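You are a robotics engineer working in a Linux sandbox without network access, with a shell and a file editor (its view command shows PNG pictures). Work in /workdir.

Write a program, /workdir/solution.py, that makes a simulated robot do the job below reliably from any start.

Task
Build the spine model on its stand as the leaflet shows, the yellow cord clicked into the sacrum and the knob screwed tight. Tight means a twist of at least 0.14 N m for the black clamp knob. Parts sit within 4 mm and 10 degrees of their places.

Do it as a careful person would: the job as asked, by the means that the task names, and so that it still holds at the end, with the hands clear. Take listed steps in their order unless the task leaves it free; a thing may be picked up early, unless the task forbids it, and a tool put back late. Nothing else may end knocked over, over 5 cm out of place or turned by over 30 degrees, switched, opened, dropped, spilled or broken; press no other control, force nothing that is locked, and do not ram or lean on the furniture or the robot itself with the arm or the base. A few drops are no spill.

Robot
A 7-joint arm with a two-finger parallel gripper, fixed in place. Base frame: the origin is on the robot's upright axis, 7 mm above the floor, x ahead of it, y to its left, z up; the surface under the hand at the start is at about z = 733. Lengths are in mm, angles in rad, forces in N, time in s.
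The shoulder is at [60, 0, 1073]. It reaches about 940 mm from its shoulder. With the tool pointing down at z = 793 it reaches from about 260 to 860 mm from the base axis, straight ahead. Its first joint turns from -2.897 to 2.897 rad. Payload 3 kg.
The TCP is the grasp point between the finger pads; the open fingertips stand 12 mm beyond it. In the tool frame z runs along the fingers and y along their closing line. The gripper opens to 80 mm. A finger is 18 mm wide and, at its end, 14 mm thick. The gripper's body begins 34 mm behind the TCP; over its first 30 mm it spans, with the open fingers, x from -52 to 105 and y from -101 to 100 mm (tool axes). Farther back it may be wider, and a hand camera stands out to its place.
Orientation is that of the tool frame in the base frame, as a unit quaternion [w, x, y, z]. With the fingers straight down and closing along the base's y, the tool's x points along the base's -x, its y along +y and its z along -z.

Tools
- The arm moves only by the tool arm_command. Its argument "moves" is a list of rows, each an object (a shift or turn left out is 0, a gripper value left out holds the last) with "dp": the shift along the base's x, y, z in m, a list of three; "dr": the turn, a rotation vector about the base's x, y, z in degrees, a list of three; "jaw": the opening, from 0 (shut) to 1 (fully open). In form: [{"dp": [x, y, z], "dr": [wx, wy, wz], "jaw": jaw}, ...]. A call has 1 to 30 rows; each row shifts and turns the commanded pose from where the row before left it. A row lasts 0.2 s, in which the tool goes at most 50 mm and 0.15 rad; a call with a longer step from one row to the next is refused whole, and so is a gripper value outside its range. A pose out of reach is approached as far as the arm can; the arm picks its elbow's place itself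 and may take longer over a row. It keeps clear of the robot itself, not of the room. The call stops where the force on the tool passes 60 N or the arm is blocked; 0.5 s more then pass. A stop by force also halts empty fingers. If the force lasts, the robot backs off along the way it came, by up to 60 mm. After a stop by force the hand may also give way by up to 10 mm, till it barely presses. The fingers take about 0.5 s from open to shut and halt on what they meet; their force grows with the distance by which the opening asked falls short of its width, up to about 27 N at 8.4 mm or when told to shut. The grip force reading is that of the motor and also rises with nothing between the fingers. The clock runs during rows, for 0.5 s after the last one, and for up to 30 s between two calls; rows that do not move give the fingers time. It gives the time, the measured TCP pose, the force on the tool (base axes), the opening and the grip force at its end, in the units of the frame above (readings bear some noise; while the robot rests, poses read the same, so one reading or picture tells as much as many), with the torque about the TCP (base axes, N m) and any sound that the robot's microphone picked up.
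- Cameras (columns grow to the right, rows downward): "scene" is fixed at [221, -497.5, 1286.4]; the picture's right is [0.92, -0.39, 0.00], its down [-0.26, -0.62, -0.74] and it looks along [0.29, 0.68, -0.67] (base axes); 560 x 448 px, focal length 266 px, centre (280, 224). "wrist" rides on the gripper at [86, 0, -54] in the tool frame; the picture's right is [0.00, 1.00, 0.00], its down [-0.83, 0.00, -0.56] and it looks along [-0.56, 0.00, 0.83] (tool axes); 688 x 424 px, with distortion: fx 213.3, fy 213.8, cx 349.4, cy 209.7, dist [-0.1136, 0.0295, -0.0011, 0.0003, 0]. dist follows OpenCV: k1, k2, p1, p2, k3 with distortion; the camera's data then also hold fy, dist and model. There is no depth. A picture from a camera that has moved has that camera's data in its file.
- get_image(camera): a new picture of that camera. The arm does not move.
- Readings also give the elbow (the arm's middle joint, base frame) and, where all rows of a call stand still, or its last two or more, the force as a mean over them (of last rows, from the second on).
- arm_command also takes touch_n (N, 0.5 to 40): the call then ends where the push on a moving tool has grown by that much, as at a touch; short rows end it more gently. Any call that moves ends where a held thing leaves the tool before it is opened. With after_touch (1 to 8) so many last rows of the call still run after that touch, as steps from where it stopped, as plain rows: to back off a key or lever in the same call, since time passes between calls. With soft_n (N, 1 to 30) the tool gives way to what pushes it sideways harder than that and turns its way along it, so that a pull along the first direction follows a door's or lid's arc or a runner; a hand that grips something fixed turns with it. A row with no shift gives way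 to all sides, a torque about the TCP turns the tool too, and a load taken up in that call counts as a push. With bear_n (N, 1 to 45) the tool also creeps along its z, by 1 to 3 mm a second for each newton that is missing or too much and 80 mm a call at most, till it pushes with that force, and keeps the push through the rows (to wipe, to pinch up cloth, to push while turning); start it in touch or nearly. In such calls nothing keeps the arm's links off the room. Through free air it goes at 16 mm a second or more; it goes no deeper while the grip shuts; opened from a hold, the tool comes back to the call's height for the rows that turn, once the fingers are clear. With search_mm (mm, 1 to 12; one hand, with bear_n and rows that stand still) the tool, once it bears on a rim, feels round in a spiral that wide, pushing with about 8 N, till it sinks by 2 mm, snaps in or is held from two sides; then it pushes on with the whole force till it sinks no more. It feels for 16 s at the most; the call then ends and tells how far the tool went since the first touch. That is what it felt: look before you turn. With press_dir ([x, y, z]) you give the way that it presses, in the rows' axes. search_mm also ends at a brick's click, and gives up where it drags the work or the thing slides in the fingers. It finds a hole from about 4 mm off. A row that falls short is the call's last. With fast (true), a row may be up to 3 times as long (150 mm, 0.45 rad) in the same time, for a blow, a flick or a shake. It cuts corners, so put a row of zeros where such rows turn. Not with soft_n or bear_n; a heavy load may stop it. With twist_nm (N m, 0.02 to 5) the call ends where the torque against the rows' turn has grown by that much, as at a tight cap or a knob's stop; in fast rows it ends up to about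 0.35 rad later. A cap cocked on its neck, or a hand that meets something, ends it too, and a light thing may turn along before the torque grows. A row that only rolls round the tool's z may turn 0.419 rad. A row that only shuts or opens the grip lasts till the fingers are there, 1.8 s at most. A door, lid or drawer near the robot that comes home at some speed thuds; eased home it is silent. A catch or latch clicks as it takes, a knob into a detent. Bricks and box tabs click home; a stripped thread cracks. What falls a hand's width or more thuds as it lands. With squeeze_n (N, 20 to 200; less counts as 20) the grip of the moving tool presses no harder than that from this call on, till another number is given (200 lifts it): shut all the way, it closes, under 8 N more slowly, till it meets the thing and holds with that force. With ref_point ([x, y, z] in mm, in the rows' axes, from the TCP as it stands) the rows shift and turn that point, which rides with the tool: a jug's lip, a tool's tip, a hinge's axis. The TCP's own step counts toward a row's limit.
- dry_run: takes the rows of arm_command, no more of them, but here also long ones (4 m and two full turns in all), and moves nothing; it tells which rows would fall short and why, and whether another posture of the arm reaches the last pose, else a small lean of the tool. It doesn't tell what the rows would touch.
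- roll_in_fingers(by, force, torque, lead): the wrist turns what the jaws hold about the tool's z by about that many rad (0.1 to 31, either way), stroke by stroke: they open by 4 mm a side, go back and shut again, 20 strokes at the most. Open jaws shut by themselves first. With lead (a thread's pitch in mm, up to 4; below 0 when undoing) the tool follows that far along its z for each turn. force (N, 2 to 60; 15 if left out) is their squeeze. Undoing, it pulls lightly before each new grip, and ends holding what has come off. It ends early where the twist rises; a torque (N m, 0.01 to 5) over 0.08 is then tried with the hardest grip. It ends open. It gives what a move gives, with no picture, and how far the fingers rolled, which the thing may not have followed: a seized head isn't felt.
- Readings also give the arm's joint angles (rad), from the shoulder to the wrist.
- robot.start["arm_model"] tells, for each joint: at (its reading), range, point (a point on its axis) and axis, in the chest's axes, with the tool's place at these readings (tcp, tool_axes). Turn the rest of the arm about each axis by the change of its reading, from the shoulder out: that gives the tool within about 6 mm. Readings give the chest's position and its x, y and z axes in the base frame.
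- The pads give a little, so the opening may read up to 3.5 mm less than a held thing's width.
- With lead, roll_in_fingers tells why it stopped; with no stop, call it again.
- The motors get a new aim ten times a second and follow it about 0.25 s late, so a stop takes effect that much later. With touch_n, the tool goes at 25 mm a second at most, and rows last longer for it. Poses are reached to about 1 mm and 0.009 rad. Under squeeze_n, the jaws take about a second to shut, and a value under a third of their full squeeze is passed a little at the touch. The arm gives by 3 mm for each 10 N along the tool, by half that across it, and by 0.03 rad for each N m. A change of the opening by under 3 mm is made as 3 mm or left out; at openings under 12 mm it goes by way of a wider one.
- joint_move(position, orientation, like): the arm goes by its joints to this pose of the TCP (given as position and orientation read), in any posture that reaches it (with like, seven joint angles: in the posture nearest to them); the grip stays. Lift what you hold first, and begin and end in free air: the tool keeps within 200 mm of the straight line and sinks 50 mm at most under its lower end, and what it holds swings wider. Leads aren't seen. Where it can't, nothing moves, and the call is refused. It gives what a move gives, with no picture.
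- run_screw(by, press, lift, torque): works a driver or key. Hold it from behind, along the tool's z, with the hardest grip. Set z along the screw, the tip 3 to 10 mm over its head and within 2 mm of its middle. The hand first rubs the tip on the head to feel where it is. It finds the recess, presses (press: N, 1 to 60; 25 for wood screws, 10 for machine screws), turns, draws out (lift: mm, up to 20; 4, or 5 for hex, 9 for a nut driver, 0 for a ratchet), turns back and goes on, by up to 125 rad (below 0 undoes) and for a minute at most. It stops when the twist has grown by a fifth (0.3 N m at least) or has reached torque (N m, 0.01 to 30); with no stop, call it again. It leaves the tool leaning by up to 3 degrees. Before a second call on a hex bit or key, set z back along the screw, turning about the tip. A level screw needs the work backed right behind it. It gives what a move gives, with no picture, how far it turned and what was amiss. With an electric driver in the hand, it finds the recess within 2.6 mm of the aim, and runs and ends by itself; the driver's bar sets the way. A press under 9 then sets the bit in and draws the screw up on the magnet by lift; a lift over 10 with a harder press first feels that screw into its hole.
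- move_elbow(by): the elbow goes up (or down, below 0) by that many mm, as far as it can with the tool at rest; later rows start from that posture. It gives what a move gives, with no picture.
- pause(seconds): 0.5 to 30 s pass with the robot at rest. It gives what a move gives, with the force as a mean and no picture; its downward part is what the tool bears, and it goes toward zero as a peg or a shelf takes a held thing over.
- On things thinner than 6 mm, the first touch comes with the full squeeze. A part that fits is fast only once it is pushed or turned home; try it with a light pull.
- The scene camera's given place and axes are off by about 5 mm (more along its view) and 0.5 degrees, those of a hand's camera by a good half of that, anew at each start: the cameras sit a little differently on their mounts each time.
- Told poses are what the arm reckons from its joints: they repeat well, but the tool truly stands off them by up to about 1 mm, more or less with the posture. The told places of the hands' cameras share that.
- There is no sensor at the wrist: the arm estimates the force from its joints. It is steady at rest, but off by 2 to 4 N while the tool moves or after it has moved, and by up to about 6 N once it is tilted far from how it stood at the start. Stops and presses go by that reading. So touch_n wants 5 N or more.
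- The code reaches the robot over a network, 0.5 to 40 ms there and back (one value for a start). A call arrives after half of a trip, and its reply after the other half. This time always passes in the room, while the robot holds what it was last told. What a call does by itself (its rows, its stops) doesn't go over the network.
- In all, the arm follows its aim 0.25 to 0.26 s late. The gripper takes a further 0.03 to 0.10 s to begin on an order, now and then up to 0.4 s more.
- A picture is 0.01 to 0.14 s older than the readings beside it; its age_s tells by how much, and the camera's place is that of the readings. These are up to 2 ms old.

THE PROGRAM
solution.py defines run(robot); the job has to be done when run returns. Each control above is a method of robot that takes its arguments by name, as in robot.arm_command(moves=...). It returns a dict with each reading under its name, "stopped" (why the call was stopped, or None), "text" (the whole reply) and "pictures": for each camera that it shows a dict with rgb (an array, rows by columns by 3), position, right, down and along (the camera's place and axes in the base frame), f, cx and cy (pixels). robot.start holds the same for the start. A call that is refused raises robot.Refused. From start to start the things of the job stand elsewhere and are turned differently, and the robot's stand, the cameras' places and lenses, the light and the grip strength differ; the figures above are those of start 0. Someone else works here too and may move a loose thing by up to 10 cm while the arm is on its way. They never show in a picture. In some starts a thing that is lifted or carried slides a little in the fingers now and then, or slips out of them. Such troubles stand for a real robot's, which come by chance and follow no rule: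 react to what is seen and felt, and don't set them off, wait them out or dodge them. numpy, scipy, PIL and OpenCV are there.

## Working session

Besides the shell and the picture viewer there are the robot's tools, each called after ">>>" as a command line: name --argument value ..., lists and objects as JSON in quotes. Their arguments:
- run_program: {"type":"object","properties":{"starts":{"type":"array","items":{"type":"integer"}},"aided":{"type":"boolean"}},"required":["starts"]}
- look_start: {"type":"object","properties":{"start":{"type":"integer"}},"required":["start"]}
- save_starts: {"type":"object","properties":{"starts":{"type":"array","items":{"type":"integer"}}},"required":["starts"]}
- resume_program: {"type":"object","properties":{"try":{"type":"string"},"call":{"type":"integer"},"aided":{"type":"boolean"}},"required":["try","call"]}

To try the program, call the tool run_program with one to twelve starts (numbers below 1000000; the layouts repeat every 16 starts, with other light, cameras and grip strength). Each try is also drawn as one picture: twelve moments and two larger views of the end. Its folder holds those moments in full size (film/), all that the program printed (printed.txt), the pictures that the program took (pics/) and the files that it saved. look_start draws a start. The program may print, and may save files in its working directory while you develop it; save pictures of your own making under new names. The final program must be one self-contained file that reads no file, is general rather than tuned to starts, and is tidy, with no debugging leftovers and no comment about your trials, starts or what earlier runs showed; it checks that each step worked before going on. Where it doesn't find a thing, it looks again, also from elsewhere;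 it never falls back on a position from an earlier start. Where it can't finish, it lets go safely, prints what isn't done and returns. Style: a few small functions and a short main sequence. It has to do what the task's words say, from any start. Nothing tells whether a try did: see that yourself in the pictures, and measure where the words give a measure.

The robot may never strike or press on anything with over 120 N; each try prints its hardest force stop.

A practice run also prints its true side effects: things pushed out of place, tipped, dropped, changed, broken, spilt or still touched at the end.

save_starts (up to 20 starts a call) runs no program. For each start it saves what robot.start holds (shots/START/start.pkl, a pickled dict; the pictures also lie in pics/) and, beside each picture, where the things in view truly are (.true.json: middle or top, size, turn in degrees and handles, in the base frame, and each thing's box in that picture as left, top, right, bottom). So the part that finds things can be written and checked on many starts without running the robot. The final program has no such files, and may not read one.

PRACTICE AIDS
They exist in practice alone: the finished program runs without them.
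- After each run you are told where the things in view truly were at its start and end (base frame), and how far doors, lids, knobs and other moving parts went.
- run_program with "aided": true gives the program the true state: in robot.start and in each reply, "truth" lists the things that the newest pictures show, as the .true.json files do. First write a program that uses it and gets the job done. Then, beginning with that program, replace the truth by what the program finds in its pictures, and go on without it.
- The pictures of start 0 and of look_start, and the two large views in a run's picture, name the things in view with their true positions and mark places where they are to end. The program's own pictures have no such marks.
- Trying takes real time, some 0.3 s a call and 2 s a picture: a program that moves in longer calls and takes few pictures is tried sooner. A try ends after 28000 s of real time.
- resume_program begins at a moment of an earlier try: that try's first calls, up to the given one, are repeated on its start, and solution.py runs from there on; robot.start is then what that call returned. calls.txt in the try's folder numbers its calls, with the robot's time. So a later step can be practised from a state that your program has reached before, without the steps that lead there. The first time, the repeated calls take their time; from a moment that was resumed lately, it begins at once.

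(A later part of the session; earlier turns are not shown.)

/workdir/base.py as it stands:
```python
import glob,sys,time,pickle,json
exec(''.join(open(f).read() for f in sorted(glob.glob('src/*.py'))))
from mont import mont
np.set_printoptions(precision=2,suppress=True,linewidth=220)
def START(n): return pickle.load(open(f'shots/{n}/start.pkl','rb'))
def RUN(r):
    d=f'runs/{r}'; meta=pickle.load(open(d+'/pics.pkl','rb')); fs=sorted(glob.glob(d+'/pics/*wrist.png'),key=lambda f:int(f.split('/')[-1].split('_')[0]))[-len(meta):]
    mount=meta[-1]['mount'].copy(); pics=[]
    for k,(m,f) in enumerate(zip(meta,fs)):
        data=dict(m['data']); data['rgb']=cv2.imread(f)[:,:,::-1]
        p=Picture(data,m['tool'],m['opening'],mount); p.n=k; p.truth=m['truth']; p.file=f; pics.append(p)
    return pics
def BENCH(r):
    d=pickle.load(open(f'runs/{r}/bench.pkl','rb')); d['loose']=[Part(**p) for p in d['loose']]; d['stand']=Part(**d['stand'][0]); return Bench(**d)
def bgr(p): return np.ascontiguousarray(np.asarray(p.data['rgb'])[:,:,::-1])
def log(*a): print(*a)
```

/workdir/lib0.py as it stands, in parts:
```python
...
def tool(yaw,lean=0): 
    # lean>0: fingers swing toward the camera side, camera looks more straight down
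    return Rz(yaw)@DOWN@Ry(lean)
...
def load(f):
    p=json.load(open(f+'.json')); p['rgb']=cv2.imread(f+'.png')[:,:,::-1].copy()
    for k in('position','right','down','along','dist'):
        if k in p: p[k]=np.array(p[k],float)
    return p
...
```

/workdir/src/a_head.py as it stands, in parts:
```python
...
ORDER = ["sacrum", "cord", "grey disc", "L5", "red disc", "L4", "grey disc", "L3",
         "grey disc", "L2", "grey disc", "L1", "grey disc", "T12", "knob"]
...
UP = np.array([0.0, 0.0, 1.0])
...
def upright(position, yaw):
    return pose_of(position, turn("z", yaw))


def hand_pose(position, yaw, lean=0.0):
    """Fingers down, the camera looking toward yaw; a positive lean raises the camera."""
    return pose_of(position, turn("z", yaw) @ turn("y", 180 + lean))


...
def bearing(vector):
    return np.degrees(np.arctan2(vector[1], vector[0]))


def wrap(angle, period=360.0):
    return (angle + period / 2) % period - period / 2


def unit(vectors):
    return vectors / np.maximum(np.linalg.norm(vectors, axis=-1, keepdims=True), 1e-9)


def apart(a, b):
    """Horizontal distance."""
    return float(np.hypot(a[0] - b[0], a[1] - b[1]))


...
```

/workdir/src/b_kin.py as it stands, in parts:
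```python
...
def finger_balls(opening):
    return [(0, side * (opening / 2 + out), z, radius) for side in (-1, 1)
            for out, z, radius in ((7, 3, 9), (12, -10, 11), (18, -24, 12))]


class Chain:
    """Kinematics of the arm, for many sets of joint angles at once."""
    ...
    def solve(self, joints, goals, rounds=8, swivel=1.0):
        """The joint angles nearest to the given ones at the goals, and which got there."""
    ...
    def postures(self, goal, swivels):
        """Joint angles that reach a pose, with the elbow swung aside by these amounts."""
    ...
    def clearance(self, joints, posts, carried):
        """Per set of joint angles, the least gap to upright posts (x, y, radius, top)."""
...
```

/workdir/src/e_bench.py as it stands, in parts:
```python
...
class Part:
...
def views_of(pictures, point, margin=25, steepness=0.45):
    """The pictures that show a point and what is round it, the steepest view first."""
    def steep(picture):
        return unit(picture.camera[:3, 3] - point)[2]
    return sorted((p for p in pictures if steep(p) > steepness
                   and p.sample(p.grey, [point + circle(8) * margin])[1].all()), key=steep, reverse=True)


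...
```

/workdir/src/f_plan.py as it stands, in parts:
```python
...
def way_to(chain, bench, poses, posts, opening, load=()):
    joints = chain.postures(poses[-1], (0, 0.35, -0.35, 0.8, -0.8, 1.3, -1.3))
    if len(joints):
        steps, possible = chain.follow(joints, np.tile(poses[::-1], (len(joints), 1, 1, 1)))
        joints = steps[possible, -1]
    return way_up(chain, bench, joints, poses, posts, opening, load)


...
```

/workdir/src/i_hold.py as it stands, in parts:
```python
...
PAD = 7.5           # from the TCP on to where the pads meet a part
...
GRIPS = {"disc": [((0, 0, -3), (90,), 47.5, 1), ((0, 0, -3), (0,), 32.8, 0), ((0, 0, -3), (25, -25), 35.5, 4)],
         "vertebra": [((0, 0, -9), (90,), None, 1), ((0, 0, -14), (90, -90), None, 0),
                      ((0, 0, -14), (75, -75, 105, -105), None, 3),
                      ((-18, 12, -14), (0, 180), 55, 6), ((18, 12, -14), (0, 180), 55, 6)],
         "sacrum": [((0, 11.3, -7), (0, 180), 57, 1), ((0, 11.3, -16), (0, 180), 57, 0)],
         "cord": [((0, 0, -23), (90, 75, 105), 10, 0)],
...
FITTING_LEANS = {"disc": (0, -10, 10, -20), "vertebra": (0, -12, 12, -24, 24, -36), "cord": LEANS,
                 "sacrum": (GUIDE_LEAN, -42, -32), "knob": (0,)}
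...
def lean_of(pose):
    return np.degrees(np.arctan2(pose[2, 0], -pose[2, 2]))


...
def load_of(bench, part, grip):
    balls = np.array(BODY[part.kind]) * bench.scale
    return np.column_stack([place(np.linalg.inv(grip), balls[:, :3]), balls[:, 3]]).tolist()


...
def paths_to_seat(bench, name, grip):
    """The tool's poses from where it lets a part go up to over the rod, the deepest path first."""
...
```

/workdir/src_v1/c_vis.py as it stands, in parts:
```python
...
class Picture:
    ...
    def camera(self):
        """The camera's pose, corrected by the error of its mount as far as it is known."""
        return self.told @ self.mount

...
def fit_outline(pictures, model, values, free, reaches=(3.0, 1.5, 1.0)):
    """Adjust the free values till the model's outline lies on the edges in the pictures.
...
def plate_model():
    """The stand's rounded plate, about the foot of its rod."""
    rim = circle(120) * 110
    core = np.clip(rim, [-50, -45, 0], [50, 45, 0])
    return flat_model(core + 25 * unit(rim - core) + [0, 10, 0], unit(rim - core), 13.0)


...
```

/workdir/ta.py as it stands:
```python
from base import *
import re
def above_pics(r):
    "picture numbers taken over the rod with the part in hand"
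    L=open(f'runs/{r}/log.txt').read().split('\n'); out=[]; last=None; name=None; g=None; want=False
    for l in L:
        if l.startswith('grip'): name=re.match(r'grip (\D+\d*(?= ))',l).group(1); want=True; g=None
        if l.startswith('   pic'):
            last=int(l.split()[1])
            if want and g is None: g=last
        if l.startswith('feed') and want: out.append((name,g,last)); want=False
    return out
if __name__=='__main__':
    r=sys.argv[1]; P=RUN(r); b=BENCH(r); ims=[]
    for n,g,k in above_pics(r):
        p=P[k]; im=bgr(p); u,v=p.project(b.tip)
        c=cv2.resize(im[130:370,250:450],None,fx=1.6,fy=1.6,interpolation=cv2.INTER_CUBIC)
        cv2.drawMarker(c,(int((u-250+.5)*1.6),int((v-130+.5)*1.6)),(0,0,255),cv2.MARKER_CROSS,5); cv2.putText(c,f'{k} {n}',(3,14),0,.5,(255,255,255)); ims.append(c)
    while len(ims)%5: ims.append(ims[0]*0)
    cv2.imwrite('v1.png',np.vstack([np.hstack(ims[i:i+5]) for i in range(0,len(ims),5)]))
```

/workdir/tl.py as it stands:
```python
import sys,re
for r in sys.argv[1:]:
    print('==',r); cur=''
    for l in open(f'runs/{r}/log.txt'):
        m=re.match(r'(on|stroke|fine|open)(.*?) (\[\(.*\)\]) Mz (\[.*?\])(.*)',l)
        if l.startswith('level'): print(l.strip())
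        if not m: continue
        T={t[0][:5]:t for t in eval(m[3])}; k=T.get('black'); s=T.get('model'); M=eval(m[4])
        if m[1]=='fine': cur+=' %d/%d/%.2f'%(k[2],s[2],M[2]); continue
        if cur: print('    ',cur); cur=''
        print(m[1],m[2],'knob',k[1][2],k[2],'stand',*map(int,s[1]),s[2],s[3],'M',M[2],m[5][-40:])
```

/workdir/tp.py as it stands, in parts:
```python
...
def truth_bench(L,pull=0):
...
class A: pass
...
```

>>> run_program --starts '[0,5,9,25]' --aided true

```text
start 0: the program ran to its end; ended at 264 s after 226 calls; force stops 0; side effects: none; picture: runs/023_start0/film.png
truly, at the start (base frame, mm): model stand middle [476.0, -76.0, 881.0], turned 113.0 degrees; model sacrum middle [695.0, 102.0, 758.0], turned 25.0 degrees; grey spinal disc middle [583.0, -302.0, 738.0], turned 54.0 degrees; red tipped vertebra middle [691.0, 583.0, 748.0], turned -140.0 degrees; red spinal disc middle [522.0, 139.0, 738.0], turned 126.0 degrees; orange tipped vertebra middle [374.0, 278.0, 748.0], turned -131.0 degrees; grey spinal disc middle [747.0, -256.0, 738.0], turned 84.0 degrees; green tipped vertebra middle [735.0, 262.0, 748.0], turned -48.0 degrees; grey spinal disc middle [443.0, -224.0, 738.0], turned -115.0 degrees; blue tipped vertebra middle [875.0, -210.0, 748.0], turned -152.0 degrees; grey spinal disc middle [721.0, -66.0, 738.0], turned 148.0 degrees; purple tipped vertebra middle [355.0, 485.0, 748.0], turned -48.0 degrees; grey spinal disc middle [794.0, 8.0, 738.0], turned -26.0 degrees; black tipped vertebra middle [619.0, 386.0, 748.0], turned 32.0 degrees; yellow spinal cord rod middle [798.0, -147.0, 861.0], turned 13.0 degrees; black clamp knob middle [811.0, -81.0, 742.0], turned -99.0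 degrees
truly, at the end (base frame, mm): model stand middle [476.0, -71.0, 881.0], turned 83.0 degrees; model sacrum middle [695.0, 102.0, 758.0], turned 25.0 degrees; grey spinal disc middle [583.0, -302.0, 738.0], turned 54.0 degrees; red tipped vertebra middle [691.0, 583.0, 748.0], turned -140.0 degrees; red spinal disc middle [522.0, 139.0, 738.0], turned 126.0 degrees; orange tipped vertebra middle [374.0, 278.0, 748.0], turned -131.0 degrees; grey spinal disc middle [747.0, -256.0, 738.0], turned 84.0 degrees; green tipped vertebra middle [735.0, 262.0, 748.0], turned -48.0 degrees; grey spinal disc middle [443.0, -224.0, 738.0], turned -115.0 degrees; blue tipped vertebra middle [875.0, -210.0, 748.0], turned -152.0 degrees; grey spinal disc middle [721.0, -66.0, 738.0], turned 148.0 degrees; purple tipped vertebra middle [355.0, 485.0, 748.0], turned -48.0 degrees; grey spinal disc middle [794.0, 8.0, 738.0], turned -26.0 degrees; black tipped vertebra middle [619.0, 386.0, 748.0], turned 32.0 degrees; yellow spinal cord rod middle [798.0, -147.0, 861.0], turned 13.0 degrees; black clamp knob middle [486.0, -72.0, 1027.0], turned -153.0 degrees

start 5: the program ran to its end; ended at 284 s after 261 calls; force stops 0; side effects: none; picture: runs/023_start5/film.png
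truly, at the start (base frame, mm): model stand middle [710.0, -41.0, 896.0], turned -68.0 degrees; model sacrum middle [594.0, 190.0, 768.0], turned 97.0 degrees; grey spinal disc middle [571.0, -495.0, 747.0], turned 128.0 degrees; red tipped vertebra middle [699.0, 441.0, 758.0], turned 87.0 degrees; red spinal disc middle [520.0, -139.0, 747.0], turned -175.0 degrees; orange tipped vertebra middle [462.0, 213.0, 758.0], turned 41.0 degrees; grey spinal disc middle [408.0, -152.0, 747.0], turned -171.0 degrees; green tipped vertebra middle [724.0, 281.0, 758.0], turned -148.0 degrees; grey spinal disc middle [467.0, -215.0, 747.0], turned -141.0 degrees; blue tipped vertebra middle [639.0, -218.0, 758.0], turned -60.0 degrees; grey spinal disc middle [667.0, -438.0, 747.0], turned 15.0 degrees; purple tipped vertebra middle [777.0, 154.0, 758.0], turned -94.0 degrees; grey spinal disc middle [835.0, -413.0, 747.0], turned 122.0 degrees; black tipped vertebra middle [446.0, 19.0, 758.0], turned -14.0 degrees; yellow spinal cord rod middle [749.0, -282.0, 875.0], turned 5.0 degrees; black clamp knob middle [690.0, -350.0, 751.0], turned -65.0 degrees
truly, at the end (base frame, mm): model stand middle [706.0, -43.0, 896.0], turned -68.0 degrees; model sacrum middle [594.0, 190.0, 768.0], turned 97.0 degrees; grey spinal disc middle [571.0, -495.0, 747.0], turned 128.0 degrees; red tipped vertebra middle [699.0, 441.0, 758.0], turned 87.0 degrees; red spinal disc middle [520.0, -139.0, 747.0], turned -175.0 degrees; orange tipped vertebra middle [462.0, 213.0, 758.0], turned 41.0 degrees; grey spinal disc middle [408.0, -152.0, 747.0], turned -171.0 degrees; green tipped vertebra middle [724.0, 281.0, 758.0], turned -148.0 degrees; grey spinal disc middle [467.0, -215.0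, 747.0], turned -141.0 degrees; blue tipped vertebra middle [639.0, -218.0, 758.0], turned -60.0 degrees; grey spinal disc middle [667.0, -438.0, 747.0], turned 15.0 degrees; purple tipped vertebra middle [777.0, 154.0, 758.0], turned -94.0 degrees; grey spinal disc middle [835.0, -413.0, 747.0], turned 122.0 degrees; black tipped vertebra middle [446.0, 19.0, 758.0], turned -14.0 degrees; yellow spinal cord rod middle [749.0, -282.0, 875.0], turned 5.0 degrees; black clamp knob middle [697.0, -47.0, 1047.0], turned -119.0 degrees

start 9: the program ran to its end; ended at 270 s after 247 calls; force stops 0; side effects: none; picture: runs/023_start9/film.png
truly, at the start (base frame, mm): model stand middle [419.0, 332.0, 883.0], turned 34.0 degrees; model sacrum middle [567.0, 419.0, 759.0], turned -29.0 degrees; grey spinal disc middle [532.0, 151.0, 739.0], turned 39.0 degrees; red tipped vertebra middle [320.0, 760.0, 749.0], turned -44.0 degrees; red spinal disc middle [697.0, 107.0, 739.0], turned 156.0 degrees; orange tipped vertebra middle [175.0, 734.0, 749.0], turned 111.0 degrees; grey spinal disc middle [672.0, 269.0, 739.0], turned 14.0 degrees; green tipped vertebra middle [481.0, 645.0, 749.0], turned -45.0 degrees; grey spinal disc middle [558.0, 274.0, 739.0], turned -97.0 degrees; blue tipped vertebra middle [786.0, 309.0, 749.0], turned -165.0 degrees; grey spinal disc middle [872.0, 132.0, 739.0], turned -156.0 degrees; purple tipped vertebra middle [405.0, 521.0, 749.0], turned 117.0 degrees; grey spinal disc middle [671.0, 181.0, 739.0], turned -17.0 degrees; black tipped vertebra middle [296.0, 454.0, 749.0], turned 24.0 degrees; yellow spinal cord rod middle [745.0, 239.0, 863.0], turned 33.0 degrees; black clamp knob middle [686.0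, 457.0, 743.0], turned 113.0 degrees
truly, at the end (base frame, mm): model stand middle [425.0, 329.0, 883.0], turned -17.0 degrees; model sacrum middle [567.0, 419.0, 759.0], turned -29.0 degrees; grey spinal disc middle [532.0, 151.0, 739.0], turned 39.0 degrees; red tipped vertebra middle [320.0, 760.0, 749.0], turned -44.0 degrees; orange tipped vertebra middle [175.0, 734.0, 749.0], turned 111.0 degrees; grey spinal disc middle [672.0, 269.0, 739.0], turned 14.0 degrees; green tipped vertebra middle [481.0, 645.0, 749.0], turned -45.0 degrees; grey spinal disc middle [558.0, 274.0, 739.0], turned -97.0 degrees; blue tipped vertebra middle [786.0, 309.0, 749.0], turned -165.0 degrees; purple tipped vertebra middle [405.0, 521.0, 749.0], turned 117.0 degrees; grey spinal disc middle [671.0, 181.0, 739.0], turned -17.0 degrees; black tipped vertebra middle [296.0, 454.0, 749.0], turned 24.0 degrees; yellow spinal cord rod middle [745.0, 239.0, 863.0], turned 33.0 degrees; black clamp knob middle [422.0, 319.0, 1030.0], turned 45.0 degrees

start 25: the program ran to its end; ended at 311 s after 276 calls; force stops 0; side effects: none; picture: runs/023_start25/film.png
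truly, at the start (base frame, mm): model stand middle [419.0, 332.0, 883.0], turned 34.0 degrees; model sacrum middle [567.0, 419.0, 759.0], turned -29.0 degrees; grey spinal disc middle [532.0, 151.0, 739.0], turned 39.0 degrees; red tipped vertebra middle [320.0, 760.0, 749.0], turned -44.0 degrees; red spinal disc middle [697.0, 107.0, 739.0], turned 156.0 degrees; orange tipped vertebra middle [175.0, 733.0, 749.0], turned 111.0 degrees; grey spinal disc middle [672.0, 268.0, 739.0], turned 14.0 degrees; green tipped vertebra middle [481.0, 645.0, 749.0], turned -45.0 degrees; grey spinal disc middle [558.0, 274.0, 739.0], turned -97.0 degrees; blue tipped vertebra middle [786.0, 308.0, 749.0], turned -165.0 degrees; grey spinal disc middle [872.0, 132.0, 739.0], turned -156.0 degrees; purple tipped vertebra middle [405.0, 521.0, 749.0], turned 117.0 degrees; grey spinal disc middle [671.0, 181.0, 739.0], turned -17.0 degrees; black tipped vertebra middle [296.0, 454.0, 749.0], turned 24.0 degrees; yellow spinal cord rod middle [745.0, 239.0, 863.0], turned 33.0 degrees; black clamp knob middle [687.0, 457.0, 743.0], turned 113.0 degrees
truly, at the end (base frame, mm): model stand middle [423.0, 326.0, 883.0], turned 34.0 degrees; model sacrum middle [567.0, 419.0, 759.0], turned -29.0 degrees; grey spinal disc middle [488.0, 184.0, 739.0], turned 39.0 degrees; red tipped vertebra middle [320.0, 760.0, 749.0], turned -44.0 degrees; red spinal disc middle [697.0, 107.0, 739.0], turned 156.0 degrees; orange tipped vertebra middle [175.0, 733.0, 749.0], turned 111.0 degrees; grey spinal disc middle [672.0, 268.0, 739.0], turned 14.0 degrees; green tipped vertebra middle [481.0, 645.0, 749.0], turned -45.0 degrees; grey spinal disc middle [558.0, 274.0, 739.0], turned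 -97.0 degrees; blue tipped vertebra middle [786.0, 308.0, 749.0], turned -165.0 degrees; grey spinal disc middle [872.0, 132.0, 739.0], turned -156.0 degrees; purple tipped vertebra middle [405.0, 521.0, 749.0], turned 117.0 degrees; grey spinal disc middle [671.0, 181.0, 739.0], turned -17.0 degrees; black tipped vertebra middle [296.0, 454.0, 749.0], turned 24.0 degrees; yellow spinal cord rod middle [745.0, 239.0, 863.0], turned 33.0 degrees; black clamp knob middle [429.0, 318.0, 1030.0], turned -131.0 degrees
Looking again: the disc that was looked at has been moved.
```

```bash
cd /workdir; sed -i "s/'stand',s\[1\]\[:2\],s\[2\]/'stand',*map(int,s[1]),s[2],s[3]/" tl.py; python tl.py 023_start0 023_start9 023_start5 023_start25 | cut -c1-300
```

```text
== 023_start0
on  knob 1033.0 104.0 stand 476 -76 881 113.0 0 M 0.07  [0.0, -0.3, 2.3] 
level 9.900000000000091 [ 486.    -71.89 1031.6 ]
stroke  3.79 knob 1032.0 -113.0 stand 476 -76 881 113.0 0 M 0.01  [-4.6, 0.9, 12.4] 
stroke  8.52 knob 1032.0 -24.0 stand 476 -76 881 113.0 0 M 0.17  [-4.4, -0.8, 6.5] 
stroke  13.23 knob 1031.0 67.0 stand 476 -76 881 113.0 0 M 0.02  [-1.2, -0.5, 7.0] 
stroke  17.93 knob 1030.0 157.0 stand 477 -76 881 113.0 0 M 0.21  [-5.2, 2.4, 9.9] 
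stroke  22.65 knob 1029.0 -113.0 stand 477 -76 881 113.0 0 M 0.0  [-2.4, 0.5, 7.6] 
stroke  27.37 knob 1029.0 -24.0 stand 478 -76 881 112.0 0 M 0.01  [1.0, 0.8, 2.5] 
stroke  32.09 knob 1028.0 66.0 stand 478 -76 881 112.0 0 M -0.01  [-2.3, -1.7, 12.6] 
      52/112/0.02 37/112/-0.07 22/112/-0.02 7/112/0.00 -8/112/-0.08 -23/112/-0.02 -38/112/0.10 -53/112/0.00 -68/112/-0.09 -83/112/0.01 -98/112/-0.06 -113/112/0.11 -127/109/0.14 -139/98/0.22 -151/85/0.20
stroke  36.02 knob 1027.0 -151.0 stand 475 -71 881 85.0 0 M 0.2  [-2.4, 0.1, 6.3] 
open  knob 1027.0 -151.0 stand 475 -71 881 85.0 0 M 0.04  [-1.3, -1.6, -0.6] 
open  shut knob 1027.0 -151.0 stand 475 -71 881 85.0 0 M 0.03  [-1.6, -1.5, -0.1] 
open  lift 1035.5 knob 1030.0 -151.0 stand 476 -71 884 85.0 0 M -0.03  [-1.1, -2.0, -13.7] 
open  lift 1044.0 knob 1039.0 -151.0 stand 476 -70 893 85.0 0 M -0.04  [-0.3, 1.2, -12.6] 
open  lift 1048.1 knob 1043.0 -152.0 stand 476 -70 897 84.0 0 M 0.0  [-1.5, 0.5, -14.3] 
open  lift 1051.5 knob 1046.0 -152.0 stand 476 -70 901 84.0 0 M -0.01  [-0.5, -2.2, -14.2] 
open  down knob 1030.0 -152.0 stand 476 -70 884 84.0 0 M 0.2  [-1.3, -1.4, -12.4] 
open  side 484.2 knob 1030.0 -152.0 stand 474 -70 885 84.0 0 M 0.06  [-2.3, -1.3, -13.7] 
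open  side 482.2 knob 1030.0 -152.0 stand 472 -70 884 84.0 0 M 0.05  [-0.4, -0.6, -12.4] 
open  side 479.9 knob 1030.0 -153.0 stand 469 -70 884 83.0 0 M 0.1  [0.5, -0.2, -13.0] 
== 023_start9
on  knob 1036.0 13.0 stand 418 331 883 34.0 0 M 0.02  [-2.1, -0.8, 4.3] 
level 10.800000000000182 [ 424.77  323.72 1033.6 ]
stroke  2.33 knob 1036.0 -121.0 stand 419 331 884 34.0 0 M 0.0  [-1.4, -5.0, 13.2] 
stroke  7.13 knob 1035.0 -36.0 stand 422 333 884 29.0 0 M -0.02  [0.1, 1.5, 10.3] 
stroke  11.93 knob 1035.0 49.0 stand 422 334 884 29.0 1 M 0.04  [3.3, -1.9, 10.2] 
stroke  16.73 knob 1035.0 134.0 stand 421 334 884 29.0 1 M 0.08  [3.5, 1.1, 9.6] 
stroke  21.53 knob 1033.0 -142.0 stand 420 335 884 30.0 0 M 0.1  [2.2, -0.5, 10.5] 
stroke  26.33 knob 1033.0 -58.0 stand 423 333 884 27.0 1 M 0.04  [2.8, -2.8, 10.5] 
stroke  31.13 knob 1032.0 27.0 stand 422 334 884 28.0 1 M 0.08  [3.0, -0.7, 11.3] 
      11/27/0.04 -4/27/0.12 -18/27/0.04 -34/27/0.06 -49/27/-0.04 -64/27/0.07 -79/27/-0.03 -94/27/-0.04 -109/27/-0.07 -124/26/0.02 -139/25/-0.08 -154/24/0.03 -169/24/0.02 176/24/0.00 162/25/-0.04 146/25/-0.04 131/26/0.20 116/26/0.15
stroke  35.84 knob 1030.0 116.0 stand 421 335 883 26.0 0 M 0.15  [2.3, 0.2, 9.3] 
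      101/22/0.21 86/17/0.09 72/10/0.21 58/-3/0.21 44/-17/0.02
stroke  37.15 knob 1030.0 44.0 stand 431 333 883 -17.0 0 M 0.02  [-3.5, -0.5, 9.4] 
open  knob 1030.0 44.0 stand 430 332 883 -17.0 0 M 0.0  [-0.3, -0.7, -0.9] 
open  shut knob 1030.0 44.0 stand 430 332 883 -17.0 0 M 0.01  [-0.3, -1.1, -0.9] 
open  lift 1039.3 knob 1032.0 44.0 stand 430 332 885 -17.0 0 M -0.02  [-1.8, -0.1, -6.8] 
open  lift 1046.1 knob 1039.0 44.0 stand 430 332 892 -17.0 0 M 0.0  [-1.5, 0.5, -6.2] 
open  lift 1050.0 knob 1042.0 44.0 stand 429 332 896 -17.0 0 M -0.06  [-0.3, 0.7, -6.5] 
open  lift 1053.5 knob 1046.0 44.0 stand 429 332 899 -17.0 1 M -0.04  [-1.0, 0.8, -6.7] 
open  down knob 1032.0 44.0 stand 429 331 885 -17.0 1 M 0.07  [-3.8, 0.9, -0.3] 
open  side 422.7 knob 1031.0 44.0 stand 428 331 884 -17.0 0 M 0.08  [-2.7, 1.0, 0.6] 
open  side 421.3 knob 1031.0 44.0 stand 427 331 884 -17.0 0 M 0.02  [-0.9, 1.0, -2.8] 
open  side 418.9 knob 1031.0 44.0 stand 424 331 884 -17.0 1 M 0.01  [0.7, 0.8, -1.3] 
== 023_start5
on  knob 1054.0 -133.0 stand 710 -41 896 -68.0 0 M -0.2  [2.6, 2.3, -2.7] 
level 11.5 [ 699.79  -45.   1050.7 ]
stroke  0.54 knob 1054.0 -164.0 stand 710 -41 896 -68.0 0 M -0.07  [0.7, 0.6, 6.6] 
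stroke  5.34 knob 1053.0 -79.0 stand 710 -41 896 -68.0 0 M -0.02  [0.3, 2.5, 5.7] 
stroke  10.14 knob 1052.0 6.0 stand 710 -41 896 -68.0 0 M 0.13  [-2.1, 0.8, 5.3] 
stroke  14.94 knob 1051.0 92.0 stand 710 -41 896 -68.0 0 M 0.12  [-1.0, 0.6, 4.4] 
stroke  19.74 knob 1050.0 177.0 stand 710 -41 896 -68.0 0 M -0.14  [-1.8, -0.9, 6.1] 
stroke  24.53 knob 1049.0 -97.0 stand 710 -41 896 -68.0 0 M 0.09  [-1.1, -0.6, 6.6] 
stroke  29.33 knob 1049.0 -12.0 stand 710 -41 896 -68.0 0 M 0.03  [-1.5, 0.3, 8.1] 
      -27/-68/-0.06 -42/-68/0.00 -57/-68/-0.04 -72/-68/-0.04 -87/-68/-0.15 -102/-68/-0.04 -117/-68/-0.03 -132/-68/-0.18 -147/-68/-0.04 -162/-68/0.01 -178/-68/0.05 167/-68/-0.03 153/-68/-0.11 137/-68/0.08 122/-68/0.00 107/-68/-0.06 93/-68/-0.09 77/-68/-0.13
stroke  34.05 knob 1048.0 77.0 stand 710 -41 896 -68.0 0 M -0.13  [-3.3, 1.9, 3.4] 
      62/-68/-0.16 47/-68/0.00 33/-68/0.05 18/-68/-0.05 3/-68/0.00 -12/-68/-0.04 -27/-68/0.00 -43/-68/0.01 -57/-68/-0.02 -72/-68/-0.09 -87/-68/-0.04 -102/-68/0.05 -117/-68/0.27 -119/-68/1.09 -119/-68/1.04
stroke  37.97 knob 1047.0 -119.0 stand 710 -41 896 -68.0 0 M 1.04  [-3.2, -0.6, 5.9] 
open  knob 1047.0 -119.0 stand 710 -41 896 -68.0 0 M -0.01  [-0.7, 0.3, -1.3] 
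open  shut knob 1047.0 -119.0 stand 710 -41 896 -68.0 0 M -0.03  [-1.4, -0.1, -1.4] 
open  lift 1056.3 knob 1047.0 -119.0 stand 710 -41 896 -68.0 0 M -0.06  [-0.5, 0.0, -11.2] 
open  lift 1056.4 knob 1047.0 -119.0 stand 710 -41 896 -68.0 0 M -0.05  [-0.5, 0.4, -23.3] 
open  lift 1058.4 knob 1050.0 -119.0 stand 708 -41 898 -68.0 1 M -0.19  [-0.5, -0.4, -27.3] 
open  lift 1072.3 knob 1063.0 -119.0 stand 708 -41 911 -68.0 1 M -0.08  [-1.9, -0.3, -26.0] 
open  down knob 1048.0 -119.0 stand 708 -42 897 -68.0 1 M 0.0  [-2.0, -2.4, -21.4] 
open  side 698.2 knob 1048.0 -119.0 stand 707 -42 896 -68.0 0 M -0.03  [-1.5, -3.1, -20.5] 
open  side 696.3 knob 1048.0 -119.0 stand 706 -42 896 -69.0 0 M -0.1  [-0.1, -2.7, -19.8] 
open  side 695.1 knob 1048.0 -119.0 stand 706 -42 896 -69.0 0 M -0.03  [1.4, -2.3, -21.9] 
== 023_start25
on  knob 1036.0 147.0 stand 419 332 883 34.0 0 M -0.03  [-0.5, 0.3, 1.5] 
level 10.799999999999955 [ 424.04  324.13 1033.9 ]
stroke  1.54 knob 1036.0 59.0 stand 419 332 883 34.0 0 M 0.04  [-0.9, 0.5, 10.3] 
stroke  6.34 knob 1035.0 144.0 stand 419 332 883 34.0 0 M 0.04  [-0.6, -1.5, 9.0] 
stroke  11.14 knob 1034.0 -131.0 stand 419 332 883 34.0 0 M -0.15  [0.2, -1.8, 8.0] 
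stroke  15.94 knob 1034.0 -45.0 stand 419 332 883 34.0 0 M -0.04  [-2.4, -1.4, 9.5] 
stroke  20.74 knob 1033.0 39.0 stand 419 332 883 34.0 0 M -0.03  [-3.8, -2.1, 10.7] 
stroke  25.54 knob 1032.0 124.0 stand 419 332 883 34.0 0 M -0.14  [-1.5, -2.9, 9.9] 
stroke  30.34 knob 1031.0 -151.0 stand 419 332 883 34.0 0 M -0.1  [-4.6, -3.2, 9.8] 
      -165/34/-0.06 180/34/-0.07 165/34/-0.10 150/34/-0.15 135/34/-0.10 120/34/-0.06 105/34/-0.05 90/34/-0.06 75/34/-0.11 59/34/0.01 44/34/-0.14 29/34/-0.07 14/34/-0.01 0/34/-0.05 -15/34/0.03 -30/34/0.11 -46/34/0.04 -61/34/-0.11
stroke  35.05 knob 1031.0 -61.0 stand 419 332 883 34.0 0 M -0.11  [-1.6, -4.4, 9.0] 
      -75/34/-0.08 -91/34/-0.10 -106/34/-0.10 -120/34/0.03 -130/34/0.54 -131/34/0.40 -131/34/0.38
stroke  36.88 knob 1030.0 -131.0 stand 418 332 883 34.0 0 M 0.38  [-3.0, -6.6, 11.5] 
open  knob 1030.0 -130.0 stand 418 332 883 34.0 0 M -0.2  [-0.6, -0.6, -0.5] 
open  shut knob 1030.0 -130.0 stand 418 332 883 34.0 0 M -0.19  [-1.3, -2.0, 0.5] 
open  lift 1038.5 knob 1030.0 -130.0 stand 418 332 883 34.0 0 M -0.21  [-1.6, 0.3, -8.7] 
open  lift 1038.7 knob 1030.0 -130.0 stand 419 332 884 34.0 0 M -0.12  [-0.4, 1.1, -21.4] 
open  lift 1042.3 knob 1034.0 -130.0 stand 421 329 887 34.0 2 M -0.14  [0.8, -1.8, -26.5] 
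open  lift 1054.3 knob 1046.0 -130.0 stand 422 329 898 34.0 1 M -0.06  [-0.1, -0.1, -26.2] 
open  down knob 1032.0 -130.0 stand 421 329 885 34.0 1 M -0.06  [-0.7, -3.8, -19.5] 
open  side 423.0 knob 1032.0 -130.0 stand 421 329 885 34.0 1 M -0.14  [2.6, -1.6, -16.9] 
open  side 421.5 knob 1033.0 -130.0 stand 420 329 885 34.0 2 M -0.18  [2.3, -2.1, -17.6] 
open  side 419.3 knob 1033.0 -131.0 stand 419 329 886 34.0 2 M -0.2  [3.8, -1.4, -17.6] 
```

```bash
cd /workdir && cat > tb.py <<'E'
from ta import *
for r in sys.argv[1:]:
    P=RUN(r); b=BENCH(r); print(r,b.stand)
    for p in P:
        c=p.camera[:3,3]
        if apart(c,b.tip)<130 and b.tip[2]<c[2]<b.tip[2]+200 and views_of([p],b.stand.at,60):
            v,s=fit_outline([p],plate_model(),[*b.stand.at,b.stand.yaw,b.scale],[0,1,3],(8,4,2))
            st=[t for t in p.truth if t['name']=='model stand'][0]
            print(p.n,'yaw %4.0f lean %3.0f h %3.0f'%(wrap(bearing(p.tool[:3,1])-90-b.stand.yaw),lean_of(p.tool),c[2]-b.tip[2]),(v[:2]-b.stand.at[:2]),'%.1f %.2f'%(v[3]-b.stand.yaw,s),st['centre'][:2],st['yaw'])
E
python tb.py 021_start5 021_start0; python tb.py 023_start25 | tail -42 | awk 'NR%2'
```

```text
021_start5 Part(name='stand', at=array([700.2 , -45.3 , 758.67]), yaw=np.float64(291.42270664557986))
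1 yaw   68 lean  12 h 152 [-0.98 -0.18] 0.2 0.91 [710.0, -41.0] -68.0
12 yaw  -26 lean  -0 h  77 [-0.55  0.52] 0.1 0.75 [710.0, -41.0] -68.0
13 yaw   65 lean  -0 h  76 [-0.75  0.71] 0.2 0.88 [710.0, -41.0] -68.0
14 yaw  154 lean   0 h  76 [-0.77  0.64] 0.1 0.93 [710.0, -41.0] -68.0
15 yaw -116 lean   0 h  77 [-0.91 -0.01] 0.1 0.72 [710.0, -41.0] -68.0
21 yaw  -26 lean  -0 h  77 [-1.17  0.18] 0.1 0.78 [710.0, -41.0] -68.0
22 yaw   65 lean   0 h  77 [-0.46  0.43] 0.1 0.82 [710.0, -41.0] -68.0
23 yaw  154 lean  -0 h  75 [-0.74  0.62] 0.0 0.84 [710.0, -41.0] -68.0
24 yaw -116 lean   0 h  76 [-0.48  0.46] 0.1 0.78 [710.0, -41.0] -68.0
30 yaw   90 lean   0 h  64 [-0.79  0.29] 0.6 0.72 [710.0, -41.0] -68.0
31 yaw   90 lean   0 h  13 [-0.92  0.29] 0.7 0.60 [710.0, -41.0] -68.0
32 yaw  -24 lean   0 h  49 [-0.64  0.18] -0.0 0.68 [710.0, -41.0] -68.0
33 yaw   66 lean   0 h  49 [-0.14  0.4 ] -0.1 0.78 [710.0, -41.0] -68.0
34 yaw  156 lean  -0 h  49 [-0.36  0.74] 0.1 0.84 [710.0, -41.0] -68.0
38 yaw   90 lean  -0 h  92 [-0.5   0.04] 0.1 0.75 [710.0, -41.0] -68.0
43 yaw   90 lean   0 h 104 [-0.72 -0.13] -0.5 0.88 [710.0, -41.0] -68.0
48 yaw   90 lean  -0 h  93 [-0.45 -0.  ] -0.0 0.83 [710.0, -41.0] -68.0
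53 yaw   90 lean   0 h 104 [0.01 0.38] -0.0 0.75 [710.0, -41.0] -68.0
58 yaw   90 lean  -0 h  93 [-0.88  0.39] -0.3 0.74 [710.0, -41.0] -68.0
63 yaw   90 lean  -0 h 103 [0.71 0.5 ] -0.1 0.68 [710.0, -41.0] -68.0
72 yaw   69 lean  12 h 154 [-0.36 -0.41] -0.1 0.70 [710.0, -41.0] -68.0
81 yaw   90 lean  -0 h  93 [-0.37  0.26] 0.2 0.74 [710.0, -41.0] -68.0
86 yaw   90 lean   0 h 103 [-0.5  -0.04] -0.4 0.80 [710.0, -41.0] -68.0
91 yaw   90 lean  -0 h  90 [-0.33  0.4 ] -0.4 0.75 [710.0, -41.0] -68.0
96 yaw   90 lean   0 h 103 [-0.24  0.06] -0.2 0.72 [710.0, -41.0] -68.0
97 yaw   90 lean  -0 h  33 [-0.44  0.32] -0.4 0.65 [710.0, -41.0] -68.0
101 yaw   91 lean   0 h  93 [-0.38 -0.05] -0.6 0.74 [710.0, -41.0] -68.0
102 yaw   90 lean   0 h  31 [-1.4   0.36] 0.0 0.66 [710.0, -41.0] -68.0
106 yaw   90 lean  -0 h 103 [-0.1   0.32] -0.5 0.78 [710.0, -41.0] -68.0
107 yaw   90 lean   0 h  40 [-0.9   0.15] 0.1 0.78 [710.0, -41.0] -68.0
111 yaw   -0 lean  -0 h  95 [-0.97 -0.02] 0.3 0.66 [710.0, -41.0] -68.0
112 yaw   71 lean  -1 h  62 [-0.38  0.43] -0.3 0.78 [710.0, -41.0] -68.0
113 yaw   71 lean  -1 h  94 [-0.61  0.15] 0.1 0.75 [710.0, -41.0] -68.0
021_start0 Part(name='stand', at=array([486.03, -71.83, 750.59]), yaw=np.float64(113.35646779496011))
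0 yaw -114 lean  -0 h 155 [-0.6  -0.43] -0.4 0.88 [476.0, -76.0] 113.0
1 yaw -113 lean  12 h 172 [ 1.26 -0.86] -0.4 0.40 [476.0, -76.0] 113.0
2 yaw -133 lean  12 h 172 [ 1.27 -1.25] -0.6 0.97 [476.0, -76.0] 113.0
12 yaw  147 lean   0 h  79 [-0.71  0.53] 0.1 0.62 [476.0, -76.0] 113.0
13 yaw -123 lean  -0 h  76 [ 0.54 -0.51] -0.5 0.88 [476.0, -76.0] 113.0
14 yaw  -33 lean   0 h  78 [ 2.02 -0.32] -0.2 0.93 [476.0, -76.0] 113.0
15 yaw   57 lean  -0 h  78 [1.37 2.02] -0.4 0.69 [476.0, -76.0] 113.0
21 yaw   57 lean   0 h  77 [2.33 1.43] -0.4 0.74 [476.0, -76.0] 113.0
22 yaw  -33 lean   0 h  77 [ 2.13 -0.45] -0.3 0.89 [476.0, -76.0] 113.0
23 yaw -123 lean  -0 h  77 [-0.23 -1.24] -0.4 0.90 [476.0, -76.0] 113.0
24 yaw  147 lean  -0 h  78 [-0.24  1.  ] -0.2 0.61 [476.0, -76.0] 113.0
30 yaw   75 lean  -0 h  65 [1.53 1.63] -0.4 0.67 [476.0, -76.0] 113.0
31 yaw   75 lean  -0 h  15 [0.92 0.98] -0.6 0.73 [476.0, -76.0] 113.0
32 yaw   55 lean   0 h  51 [1.45 1.07] -0.3 0.85 [476.0, -76.0] 113.0
33 yaw  -35 lean  -0 h  51 [ 1.61 -0.33] -0.4 0.87 [476.0, -76.0] 113.0
34 yaw -145 lean   0 h  51 [-0.43 -0.84] -0.5 0.88 [476.0, -76.0] 113.0
38 yaw   90 lean -10 h  79 [-1.84  1.44] -0.4 0.55 [476.0, -76.0] 113.0
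48 yaw   90 lean -12 h  84 [-0.21  1.33] -0.7 0.50 [475.0, -78.0] 113.0
53 yaw   90 lean -10 h  79 [-1.21  1.09] -0.4 0.60 [477.0, -76.0] 113.0
58 yaw   90 lean -12 h  85 [0.07 3.  ] -0.3 0.57 [475.0, -76.0] 113.0
63 yaw   90 lean -10 h  78 [-2.29  1.1 ] -0.4 0.67 [476.0, -76.0] 113.0
68 yaw   90 lean -12 h  84 [-2.51  1.73] -0.2 0.59 [476.0, -76.0] 113.0
74 yaw -114 lean  12 h 166 [-2.49 -4.54] -0.1 0.57 [476.0, -76.0] 113.0
75 yaw -133 lean  12 h 166 [ 0.39 -1.2 ] -0.2 0.82 [476.0, -76.0] 113.0
83 yaw   90 lean -10 h  79 [-2.53  1.34] 0.1 0.57 [476.0, -76.0] 113.0
93 yaw   90 lean -10 h  78 [-2.16  0.69] -0.3 0.57 [476.0, -77.0] 113.0
98 yaw   90 lean  -0 h 102 [-0.37  2.22] -0.5 0.73 [476.0, -77.0] 113.0
99 yaw   90 lean  -0 h  33 [0.03 1.35] -0.3 0.81 [476.0, -77.0] 113.0
103 yaw   90 lean  -0 h  93 [-0.23  2.19] -0.1 0.72 [476.0, -77.0] 113.0
104 yaw   90 lean   0 h  34 [0.2  1.38] -0.4 0.66 [476.0, -77.0] 113.0
108 yaw   90 lean  -0 h 102 [-0.3   2.23] -0.4 0.70 [476.0, -77.0] 113.0
109 yaw   90 lean   0 h  43 [0.2 1.7] -0.2 0.62 [476.0, -77.0] 113.0
113 yaw   -0 lean  -0 h  95 [ 1.96 -0.25] 0.1 0.68 [476.0, -77.0] 113.0
114 yaw  178 lean  -0 h  58 [-1.59 -2.84] -10.2 0.47 [472.0, -75.0] 100.0
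115 yaw  178 lean  -0 h  95 [-2.26 -2.65] -10.7 0.39 [472.0, -75.0] 100.0
34 yaw  -83 lean  -0 h  62 [-0.78 -0.29] 0.0 0.89 [419.0, 332.0] 34.0
36 yaw  -82 lean  -0 h  61 [-0.14 -0.3 ] 0.2 0.94 [419.0, 332.0] 34.0
38 yaw  177 lean  -0 h  60 [ 0.31 -0.13] 0.1 0.85 [419.0, 332.0] 34.0
40 yaw  147 lean  -0 h  59 [ 0.58 -0.03] 0.1 0.93 [419.0, 332.0] 34.0
42 yaw  117 lean  -0 h  59 [ 0.2  -0.05] 0.2 0.84 [419.0, 332.0] 34.0
44 yaw   87 lean  -0 h  58 [0.51 0.01] 0.3 0.78 [419.0, 332.0] 34.0
46 yaw   57 lean  -1 h  58 [ 0.63 -0.27] 0.1 0.84 [419.0, 332.0] 34.0
48 yaw   27 lean  -1 h  58 [-0.19 -0.23] -0.2 0.90 [419.0, 332.0] 34.0
50 yaw   -3 lean  -0 h  58 [-0.04  0.07] 0.1 0.85 [419.0, 332.0] 34.0
52 yaw  -33 lean  -0 h  58 [-0.01 -0.33] -0.0 0.92 [419.0, 332.0] 34.0
54 yaw  -63 lean   0 h  59 [-0.37 -0.42] 0.2 0.93 [419.0, 332.0] 34.0
56 yaw  -78 lean   0 h  59 [-0.31 -0.6 ] 0.2 0.95 [419.0, 332.0] 34.0
58 yaw  162 lean   0 h  59 [ 0.54 -0.5 ] 0.4 0.93 [419.0, 332.0] 34.0
60 yaw  132 lean   0 h  60 [ 0.37 -0.52] 0.3 0.93 [419.0, 332.0] 34.0
62 yaw  103 lean   0 h  59 [0.14 0.06] -0.1 0.81 [418.0, 332.0] 34.0
64 yaw   88 lean  -0 h  59 [0.11 0.3 ] -0.2 0.82 [418.0, 332.0] 34.0
66 yaw   87 lean   0 h  59 [0.07 0.21] -0.1 0.79 [418.0, 332.0] 34.0
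68 yaw   87 lean   0 h  60 [ 0.06 -0.1 ] 0.1 0.78 [419.0, 332.0] 34.0
70 yaw   87 lean  -0 h  75 [ 2.51 -5.83] -0.2 0.46 [422.0, 329.0] 34.0
72 yaw   87 lean   0 h  61 [ 4.6  -5.34] -0.2 0.87 [421.0, 329.0] 34.0
74 yaw   87 lean   0 h  62 [ 4.48 -5.59] -0.3 0.95 [419.0, 329.0] 34.0
```

```bash
cd /workdir && cat > tq.py <<'E'
from tp import *
def seat_cost(arm,b,name,built):
    b.built=built; part=Part(name,np.zeros(3)); point,yaws,width,_=GRIPS[part.kind][0]; out=[]
    posts=b.posts()
    for lean in FITTING_LEANS[part.kind][:2]:
      for yaw in yaws:
        grip=hand_pose(np.multiply(point,b.scale),yaw,lean)@upright(UP*-PAD,0)
        for k,path in enumerate(paths_to_seat(b,name,grip)):
            w=way_to(arm.chain,b,path,posts,66,load_of(b,part,grip))
            if w: out.append('l%d y%d k%d c%.0f'%(lean,yaw,k,w.cost)); break
    return out
for L in map(int,sys.argv[1:]):
  for sh in (0,20,40):
    b=truth_bench(L); arm=A(); arm.chain=Chain(START(L))
    for r in glob.glob(f'runs/01[56]_start{L}'): b.fixed=pickle.load(open(r+'/bench.pkl','rb'))['fixed']
    d=unit((arm.chain.shoulder-b.stand.at)*[1,1,0])*sh; b.stand.at+=d; b.tip+=d
    print(L,sh,len(b.fixed),seat_cost(arm,b,'sacrum',[]),seat_cost(arm,b,'grey disc',ORDER[:2]),seat_cost(arm,b,'L5',ORDER[:3]),seat_cost(arm,b,'L3',ORDER[:7]),flush=True)
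E
python tq.py 3 7 8 15 4
```

```text
3 0 107 [] ['l0 y90 k0 c2', 'l-10 y90 k0 c2'] ['l0 y90 k0 c1', 'l-12 y90 k0 c0'] ['l0 y90 k0 c1', 'l-12 y90 k0 c0']
3 20 107 [] ['l0 y90 k0 c2', 'l-10 y90 k0 c2'] ['l0 y90 k0 c1', 'l-12 y90 k0 c1'] ['l0 y90 k0 c1', 'l-12 y90 k0 c1']
3 40 107 [] ['l0 y90 k0 c2', 'l-10 y90 k0 c2'] ['l0 y90 k0 c1', 'l-12 y90 k0 c1'] ['l0 y90 k0 c1', 'l-12 y90 k0 c1']
7 0 107 ['l-50 y0 k0 c0', 'l-50 y180 k0 c2', 'l-42 y0 k0 c0', 'l-42 y180 k0 c2'] [] [] []
7 20 107 ['l-50 y0 k0 c0', 'l-42 y0 k0 c0', 'l-42 y180 k2 c2'] [] [] []
7 40 107 ['l-50 y0 k0 c0', 'l-42 y0 k0 c0'] ['l0 y90 k0 c2', 'l-10 y90 k0 c2'] ['l0 y90 k0 c0', 'l-12 y90 k0 c0'] ['l0 y90 k0 c0', 'l-12 y90 k0 c0']
8 0 107 ['l-50 y0 k0 c0', 'l-42 y0 k0 c0'] ['l0 y90 k0 c2', 'l-10 y90 k0 c2'] ['l0 y90 k0 c0', 'l-12 y90 k0 c0'] ['l0 y90 k0 c0', 'l-12 y90 k0 c0']
8 20 107 ['l-50 y0 k0 c0', 'l-42 y0 k0 c0'] ['l0 y90 k0 c2', 'l-10 y90 k0 c2'] ['l0 y90 k0 c0', 'l-12 y90 k0 c0'] ['l0 y90 k0 c0', 'l-12 y90 k0 c0']
8 40 107 ['l-50 y0 k0 c0', 'l-42 y0 k0 c0'] ['l0 y90 k0 c2', 'l-10 y90 k0 c2'] ['l0 y90 k0 c0', 'l-12 y90 k0 c0'] ['l0 y90 k0 c0', 'l-12 y90 k0 c0']
15 0 0 ['l-50 y0 k0 c0', 'l-50 y180 k2 c2', 'l-42 y0 k0 c0', 'l-42 y180 k2 c2'] ['l0 y90 k0 c2', 'l-10 y90 k0 c2'] ['l0 y90 k0 c0', 'l-12 y90 k0 c0'] ['l0 y90 k0 c0', 'l-12 y90 k0 c0']
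15 20 0 ['l-50 y0 k0 c0', 'l-42 y0 k0 c0'] ['l0 y90 k0 c2', 'l-10 y90 k0 c2'] ['l0 y90 k0 c0', 'l-12 y90 k0 c0'] ['l0 y90 k0 c0', 'l-12 y90 k0 c0']
15 40 0 ['l-50 y0 k0 c0', 'l-42 y0 k0 c0'] ['l0 y90 k0 c2', 'l-10 y90 k0 c2'] ['l0 y90 k0 c0', 'l-12 y90 k0 c0'] ['l0 y90 k0 c0', 'l-12 y90 k0 c0']
4 0 107 ['l-50 y0 k0 c2', 'l-50 y180 k0 c0', 'l-42 y0 k0 c2', 'l-42 y180 k0 c0'] ['l0 y90 k3 c2', 'l-10 y90 k3 c2'] ['l0 y90 k2 c2', 'l-12 y90 k3 c2'] ['l0 y90 k0 c2', 'l-12 y90 k0 c2']
4 20 107 ['l-50 y0 k0 c3', 'l-50 y180 k0 c0', 'l-42 y0 k0 c3', 'l-42 y180 k0 c0'] [] ['l-12 y90 k3 c2'] ['l0 y90 k0 c2', 'l-12 y90 k0 c2']
4 40 107 ['l-50 y0 k0 c4', 'l-50 y180 k0 c0', 'l-42 y0 k0 c4', 'l-42 y180 k0 c0'] [] [] ['l0 y90 k0 c2', 'l-12 y90 k0 c2']
```

```bash
cd /workdir && cat > tq2.py <<'E'
from tp import *
def dbg(L,name,built,lean,yaw,sh=0,k=0):
    b=truth_bench(L); ch=Chain(START(L))
    for r in glob.glob(f'runs/01[56]_start{L}'): b.fixed=pickle.load(open(r+'/bench.pkl','rb'))['fixed']
    d=unit((ch.shoulder-b.stand.at)*[1,1,0])*sh; b.stand.at+=d; b.tip+=d
    b.built=built; part=Part(name,np.zeros(3)); point=GRIPS[part.kind][0][0]
    grip=hand_pose(np.multiply(point,b.scale),yaw,lean)@upright(UP*-PAD,0)
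    path=paths_to_seat(b,name,grip)[k]; posts=b.posts()
    J=ch.postures(path[-1],(0,.35,-.35,.8,-.8,1.3,-1.3)); print(L,name,lean,yaw,len(J))
    for j in J:
        q=j[None]; s=''
        for p in path[::-1]:
            q,ok=ch.solve(q,p[None]); g=[ch.clearance(q,posts[i:i+1],finger_balls(66))[0] for i in range(len(posts))]; i=np.argmin(g)
            s+=' %s%.0f'%('' if ok[0] else 'X',g[i])
        print('  ',j,s,q[0],posts[i].round())
if __name__=='__main__':
    dbg(3,'sacrum',[],-50,0); dbg(3,'sacrum',[],-50,180); dbg(7,'L5',ORDER[:3],0,90); dbg(4,'grey disc',ORDER[:2],0,90)
E
python tq2.py
```

```text
3 sacrum -50 0 0
3 sacrum -50 180 7
   [-0.09  0.86  0.    0.84  0.87  1.52 -1.7 ]  64 44 17 17 17 17 10 10 -31 -42 [-0.08  1.22  0.02  0.92  0.93  1.22 -2.03] [729. -79.   7. 984.]
   [-0.26  0.88  0.35  0.86  0.61  1.44 -1.63]  64 44 17 17 17 17 10 6 -38 -46 [-0.24  1.24  0.33  0.95  0.63  1.13 -1.96] [729. -79.   7. 984.]
   [ 0.06  0.89 -0.35  0.82  1.13  1.61 -1.74]  64 44 17 17 17 17 10 10 -27 -39 [ 0.07  1.24 -0.29  0.91  1.22  1.33 -2.08] [729. -79.   7. 984.]
   [-0.46  0.97  0.8   0.88  0.24  1.37 -1.52]  64 44 17 17 17 17 10 -6 -51 -55 [-0.43  1.34  0.71  0.97  0.2   1.05 -1.81] [729. -79.   7. 984.]
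   [ 0.23  0.98 -0.8   0.81  1.49  1.75 -1.77]  64 44 17 17 17 17 10 10 -25 -38 [ 0.25  1.33 -0.69  0.9   1.59  1.49 -2.1 ] [729. -79.   7. 984.]
   [-0.6   1.19  1.3   0.88 -0.26  1.38 -1.34]  64 44 17 17 17 17 10 -22 -63 -63 [-0.59  1.55  1.14  0.97 -0.35  1.07 -1.6 ] [729. -79.   7. 984.]
   [ 0.36  1.16 -1.3   0.82  1.95  1.92 -1.75]  64 44 17 17 17 17 10 10 -28 -40 [ 0.39  1.52 -1.15  0.91  2.05  1.68 -2.06] [729. -79.   7. 984.]
7 L5 0 90 6
   [-0.11  0.21  0.    1.69  0.    1.25 -3.39]  49 34 12 13 X-62 X-70 X-70 X-50 X-24 X-3 [ 0.03  1.31 -0.25  0.56  0.03  2.18 -3.42] [ 680.  -69.    3. 1067.]
   [-0.43  0.22  0.35  1.69 -0.08  1.25 -3.34]  49 34 12 13 X-40 X-50 X-20 X-70 X-38 X-49 [-0.19  1.67 -0.78  0.56 -1.16  2.9  -3.59] [ 716. -356.    8. 1011.]
   [ 0.2   0.22 -0.35  1.69  0.08  1.25 -3.44]  49 34 12 13 X-56 X-64 X-70 X-26 X-70 X-70 [-0.04  1.67 -0.5   0.56 -1.12  2.81 -3.59] [ 705. -102.   56.  765.]
   [-0.82  0.28  0.8   1.68 -0.21  1.26 -3.26]  49 34 12 13 X-19 X-50 X-62 X-43 X-28 X-63 [-0.11  1.67 -0.5   0.56 -1.12  2.8  -3.59] [ 643. -111.   56.  765.]
   [ 0.6   0.28 -0.8   1.68  0.21  1.26 -3.53]  49 34 12 13 X-55 X-62 X-8 X-16 X-10 X-4 [-0.08  1.3   0.09  0.56 -0.25  2.19 -3.34] [ 680.  -69.    3. 1067.]
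   [-1.16  0.53  1.3   1.66 -0.52  1.35 -3.06]  49 34 12 13 X-7 X-22 X-45 X-62 X-58 X86 [0.27 1.67 1.53 0.56 2.62 2.75 0.95] [722. 402.   5. 782.]
4 grey disc 0 90 7
   [0.25 0.25 0.   1.72 0.   1.17 0.31]  41 30 12 13 X24 23 X9 X9 X9 X4 [-0.69  0.86  0.95  2.14 -2.41  0.76  2.02] [683. 194.  18. 810.]
   [-0.06  0.26  0.35  1.72 -0.1   1.18  0.37]  41 30 12 13 X24 23 X9 X9 X9 X5 [-0.7   0.88  0.97  2.14 -2.41  0.77  2.02] [683. 194.  18. 810.]
   [ 0.57  0.26 -0.35  1.72  0.1   1.18  0.24]  41 29 12 13 X24 23 11 X6 X5 X-4 [ 1.27  1.17 -1.12  2.23 -0.48 -0.52  1.48] [682. 158.  34. 810.]
   [-0.45  0.34  0.8   1.71 -0.26  1.2   0.47]  41 30 12 13 X24 23 X10 X9 X9 X5 [-0.72  0.89  0.98  2.14 -2.42  0.79  2.02] [683. 194.  18. 810.]
   [ 0.95  0.34 -0.8   1.71  0.26  1.2   0.14]  41 30 12 13 24 23 11 11 11 X-5 [ 1.07  0.92 -0.8   2.27 -0.06 -0.52  0.85] [682. 158.  34. 810.]
   [-0.78  0.62  1.3   1.69 -0.62  1.32  0.69]  41 30 12 13 24 23 11 X10 X10 X6 [-0.73  0.91  1.    2.14 -2.42  0.8   2.02] [683. 194.  18. 810.]
   [ 1.29  0.62 -1.3   1.69  0.62  1.32 -0.08]  41 30 12 13 24 23 11 11 X11 X-3 [ 0.63  0.74 -0.23  2.23  0.48 -0.52  0.07] [683. 194.  18. 810.]
```

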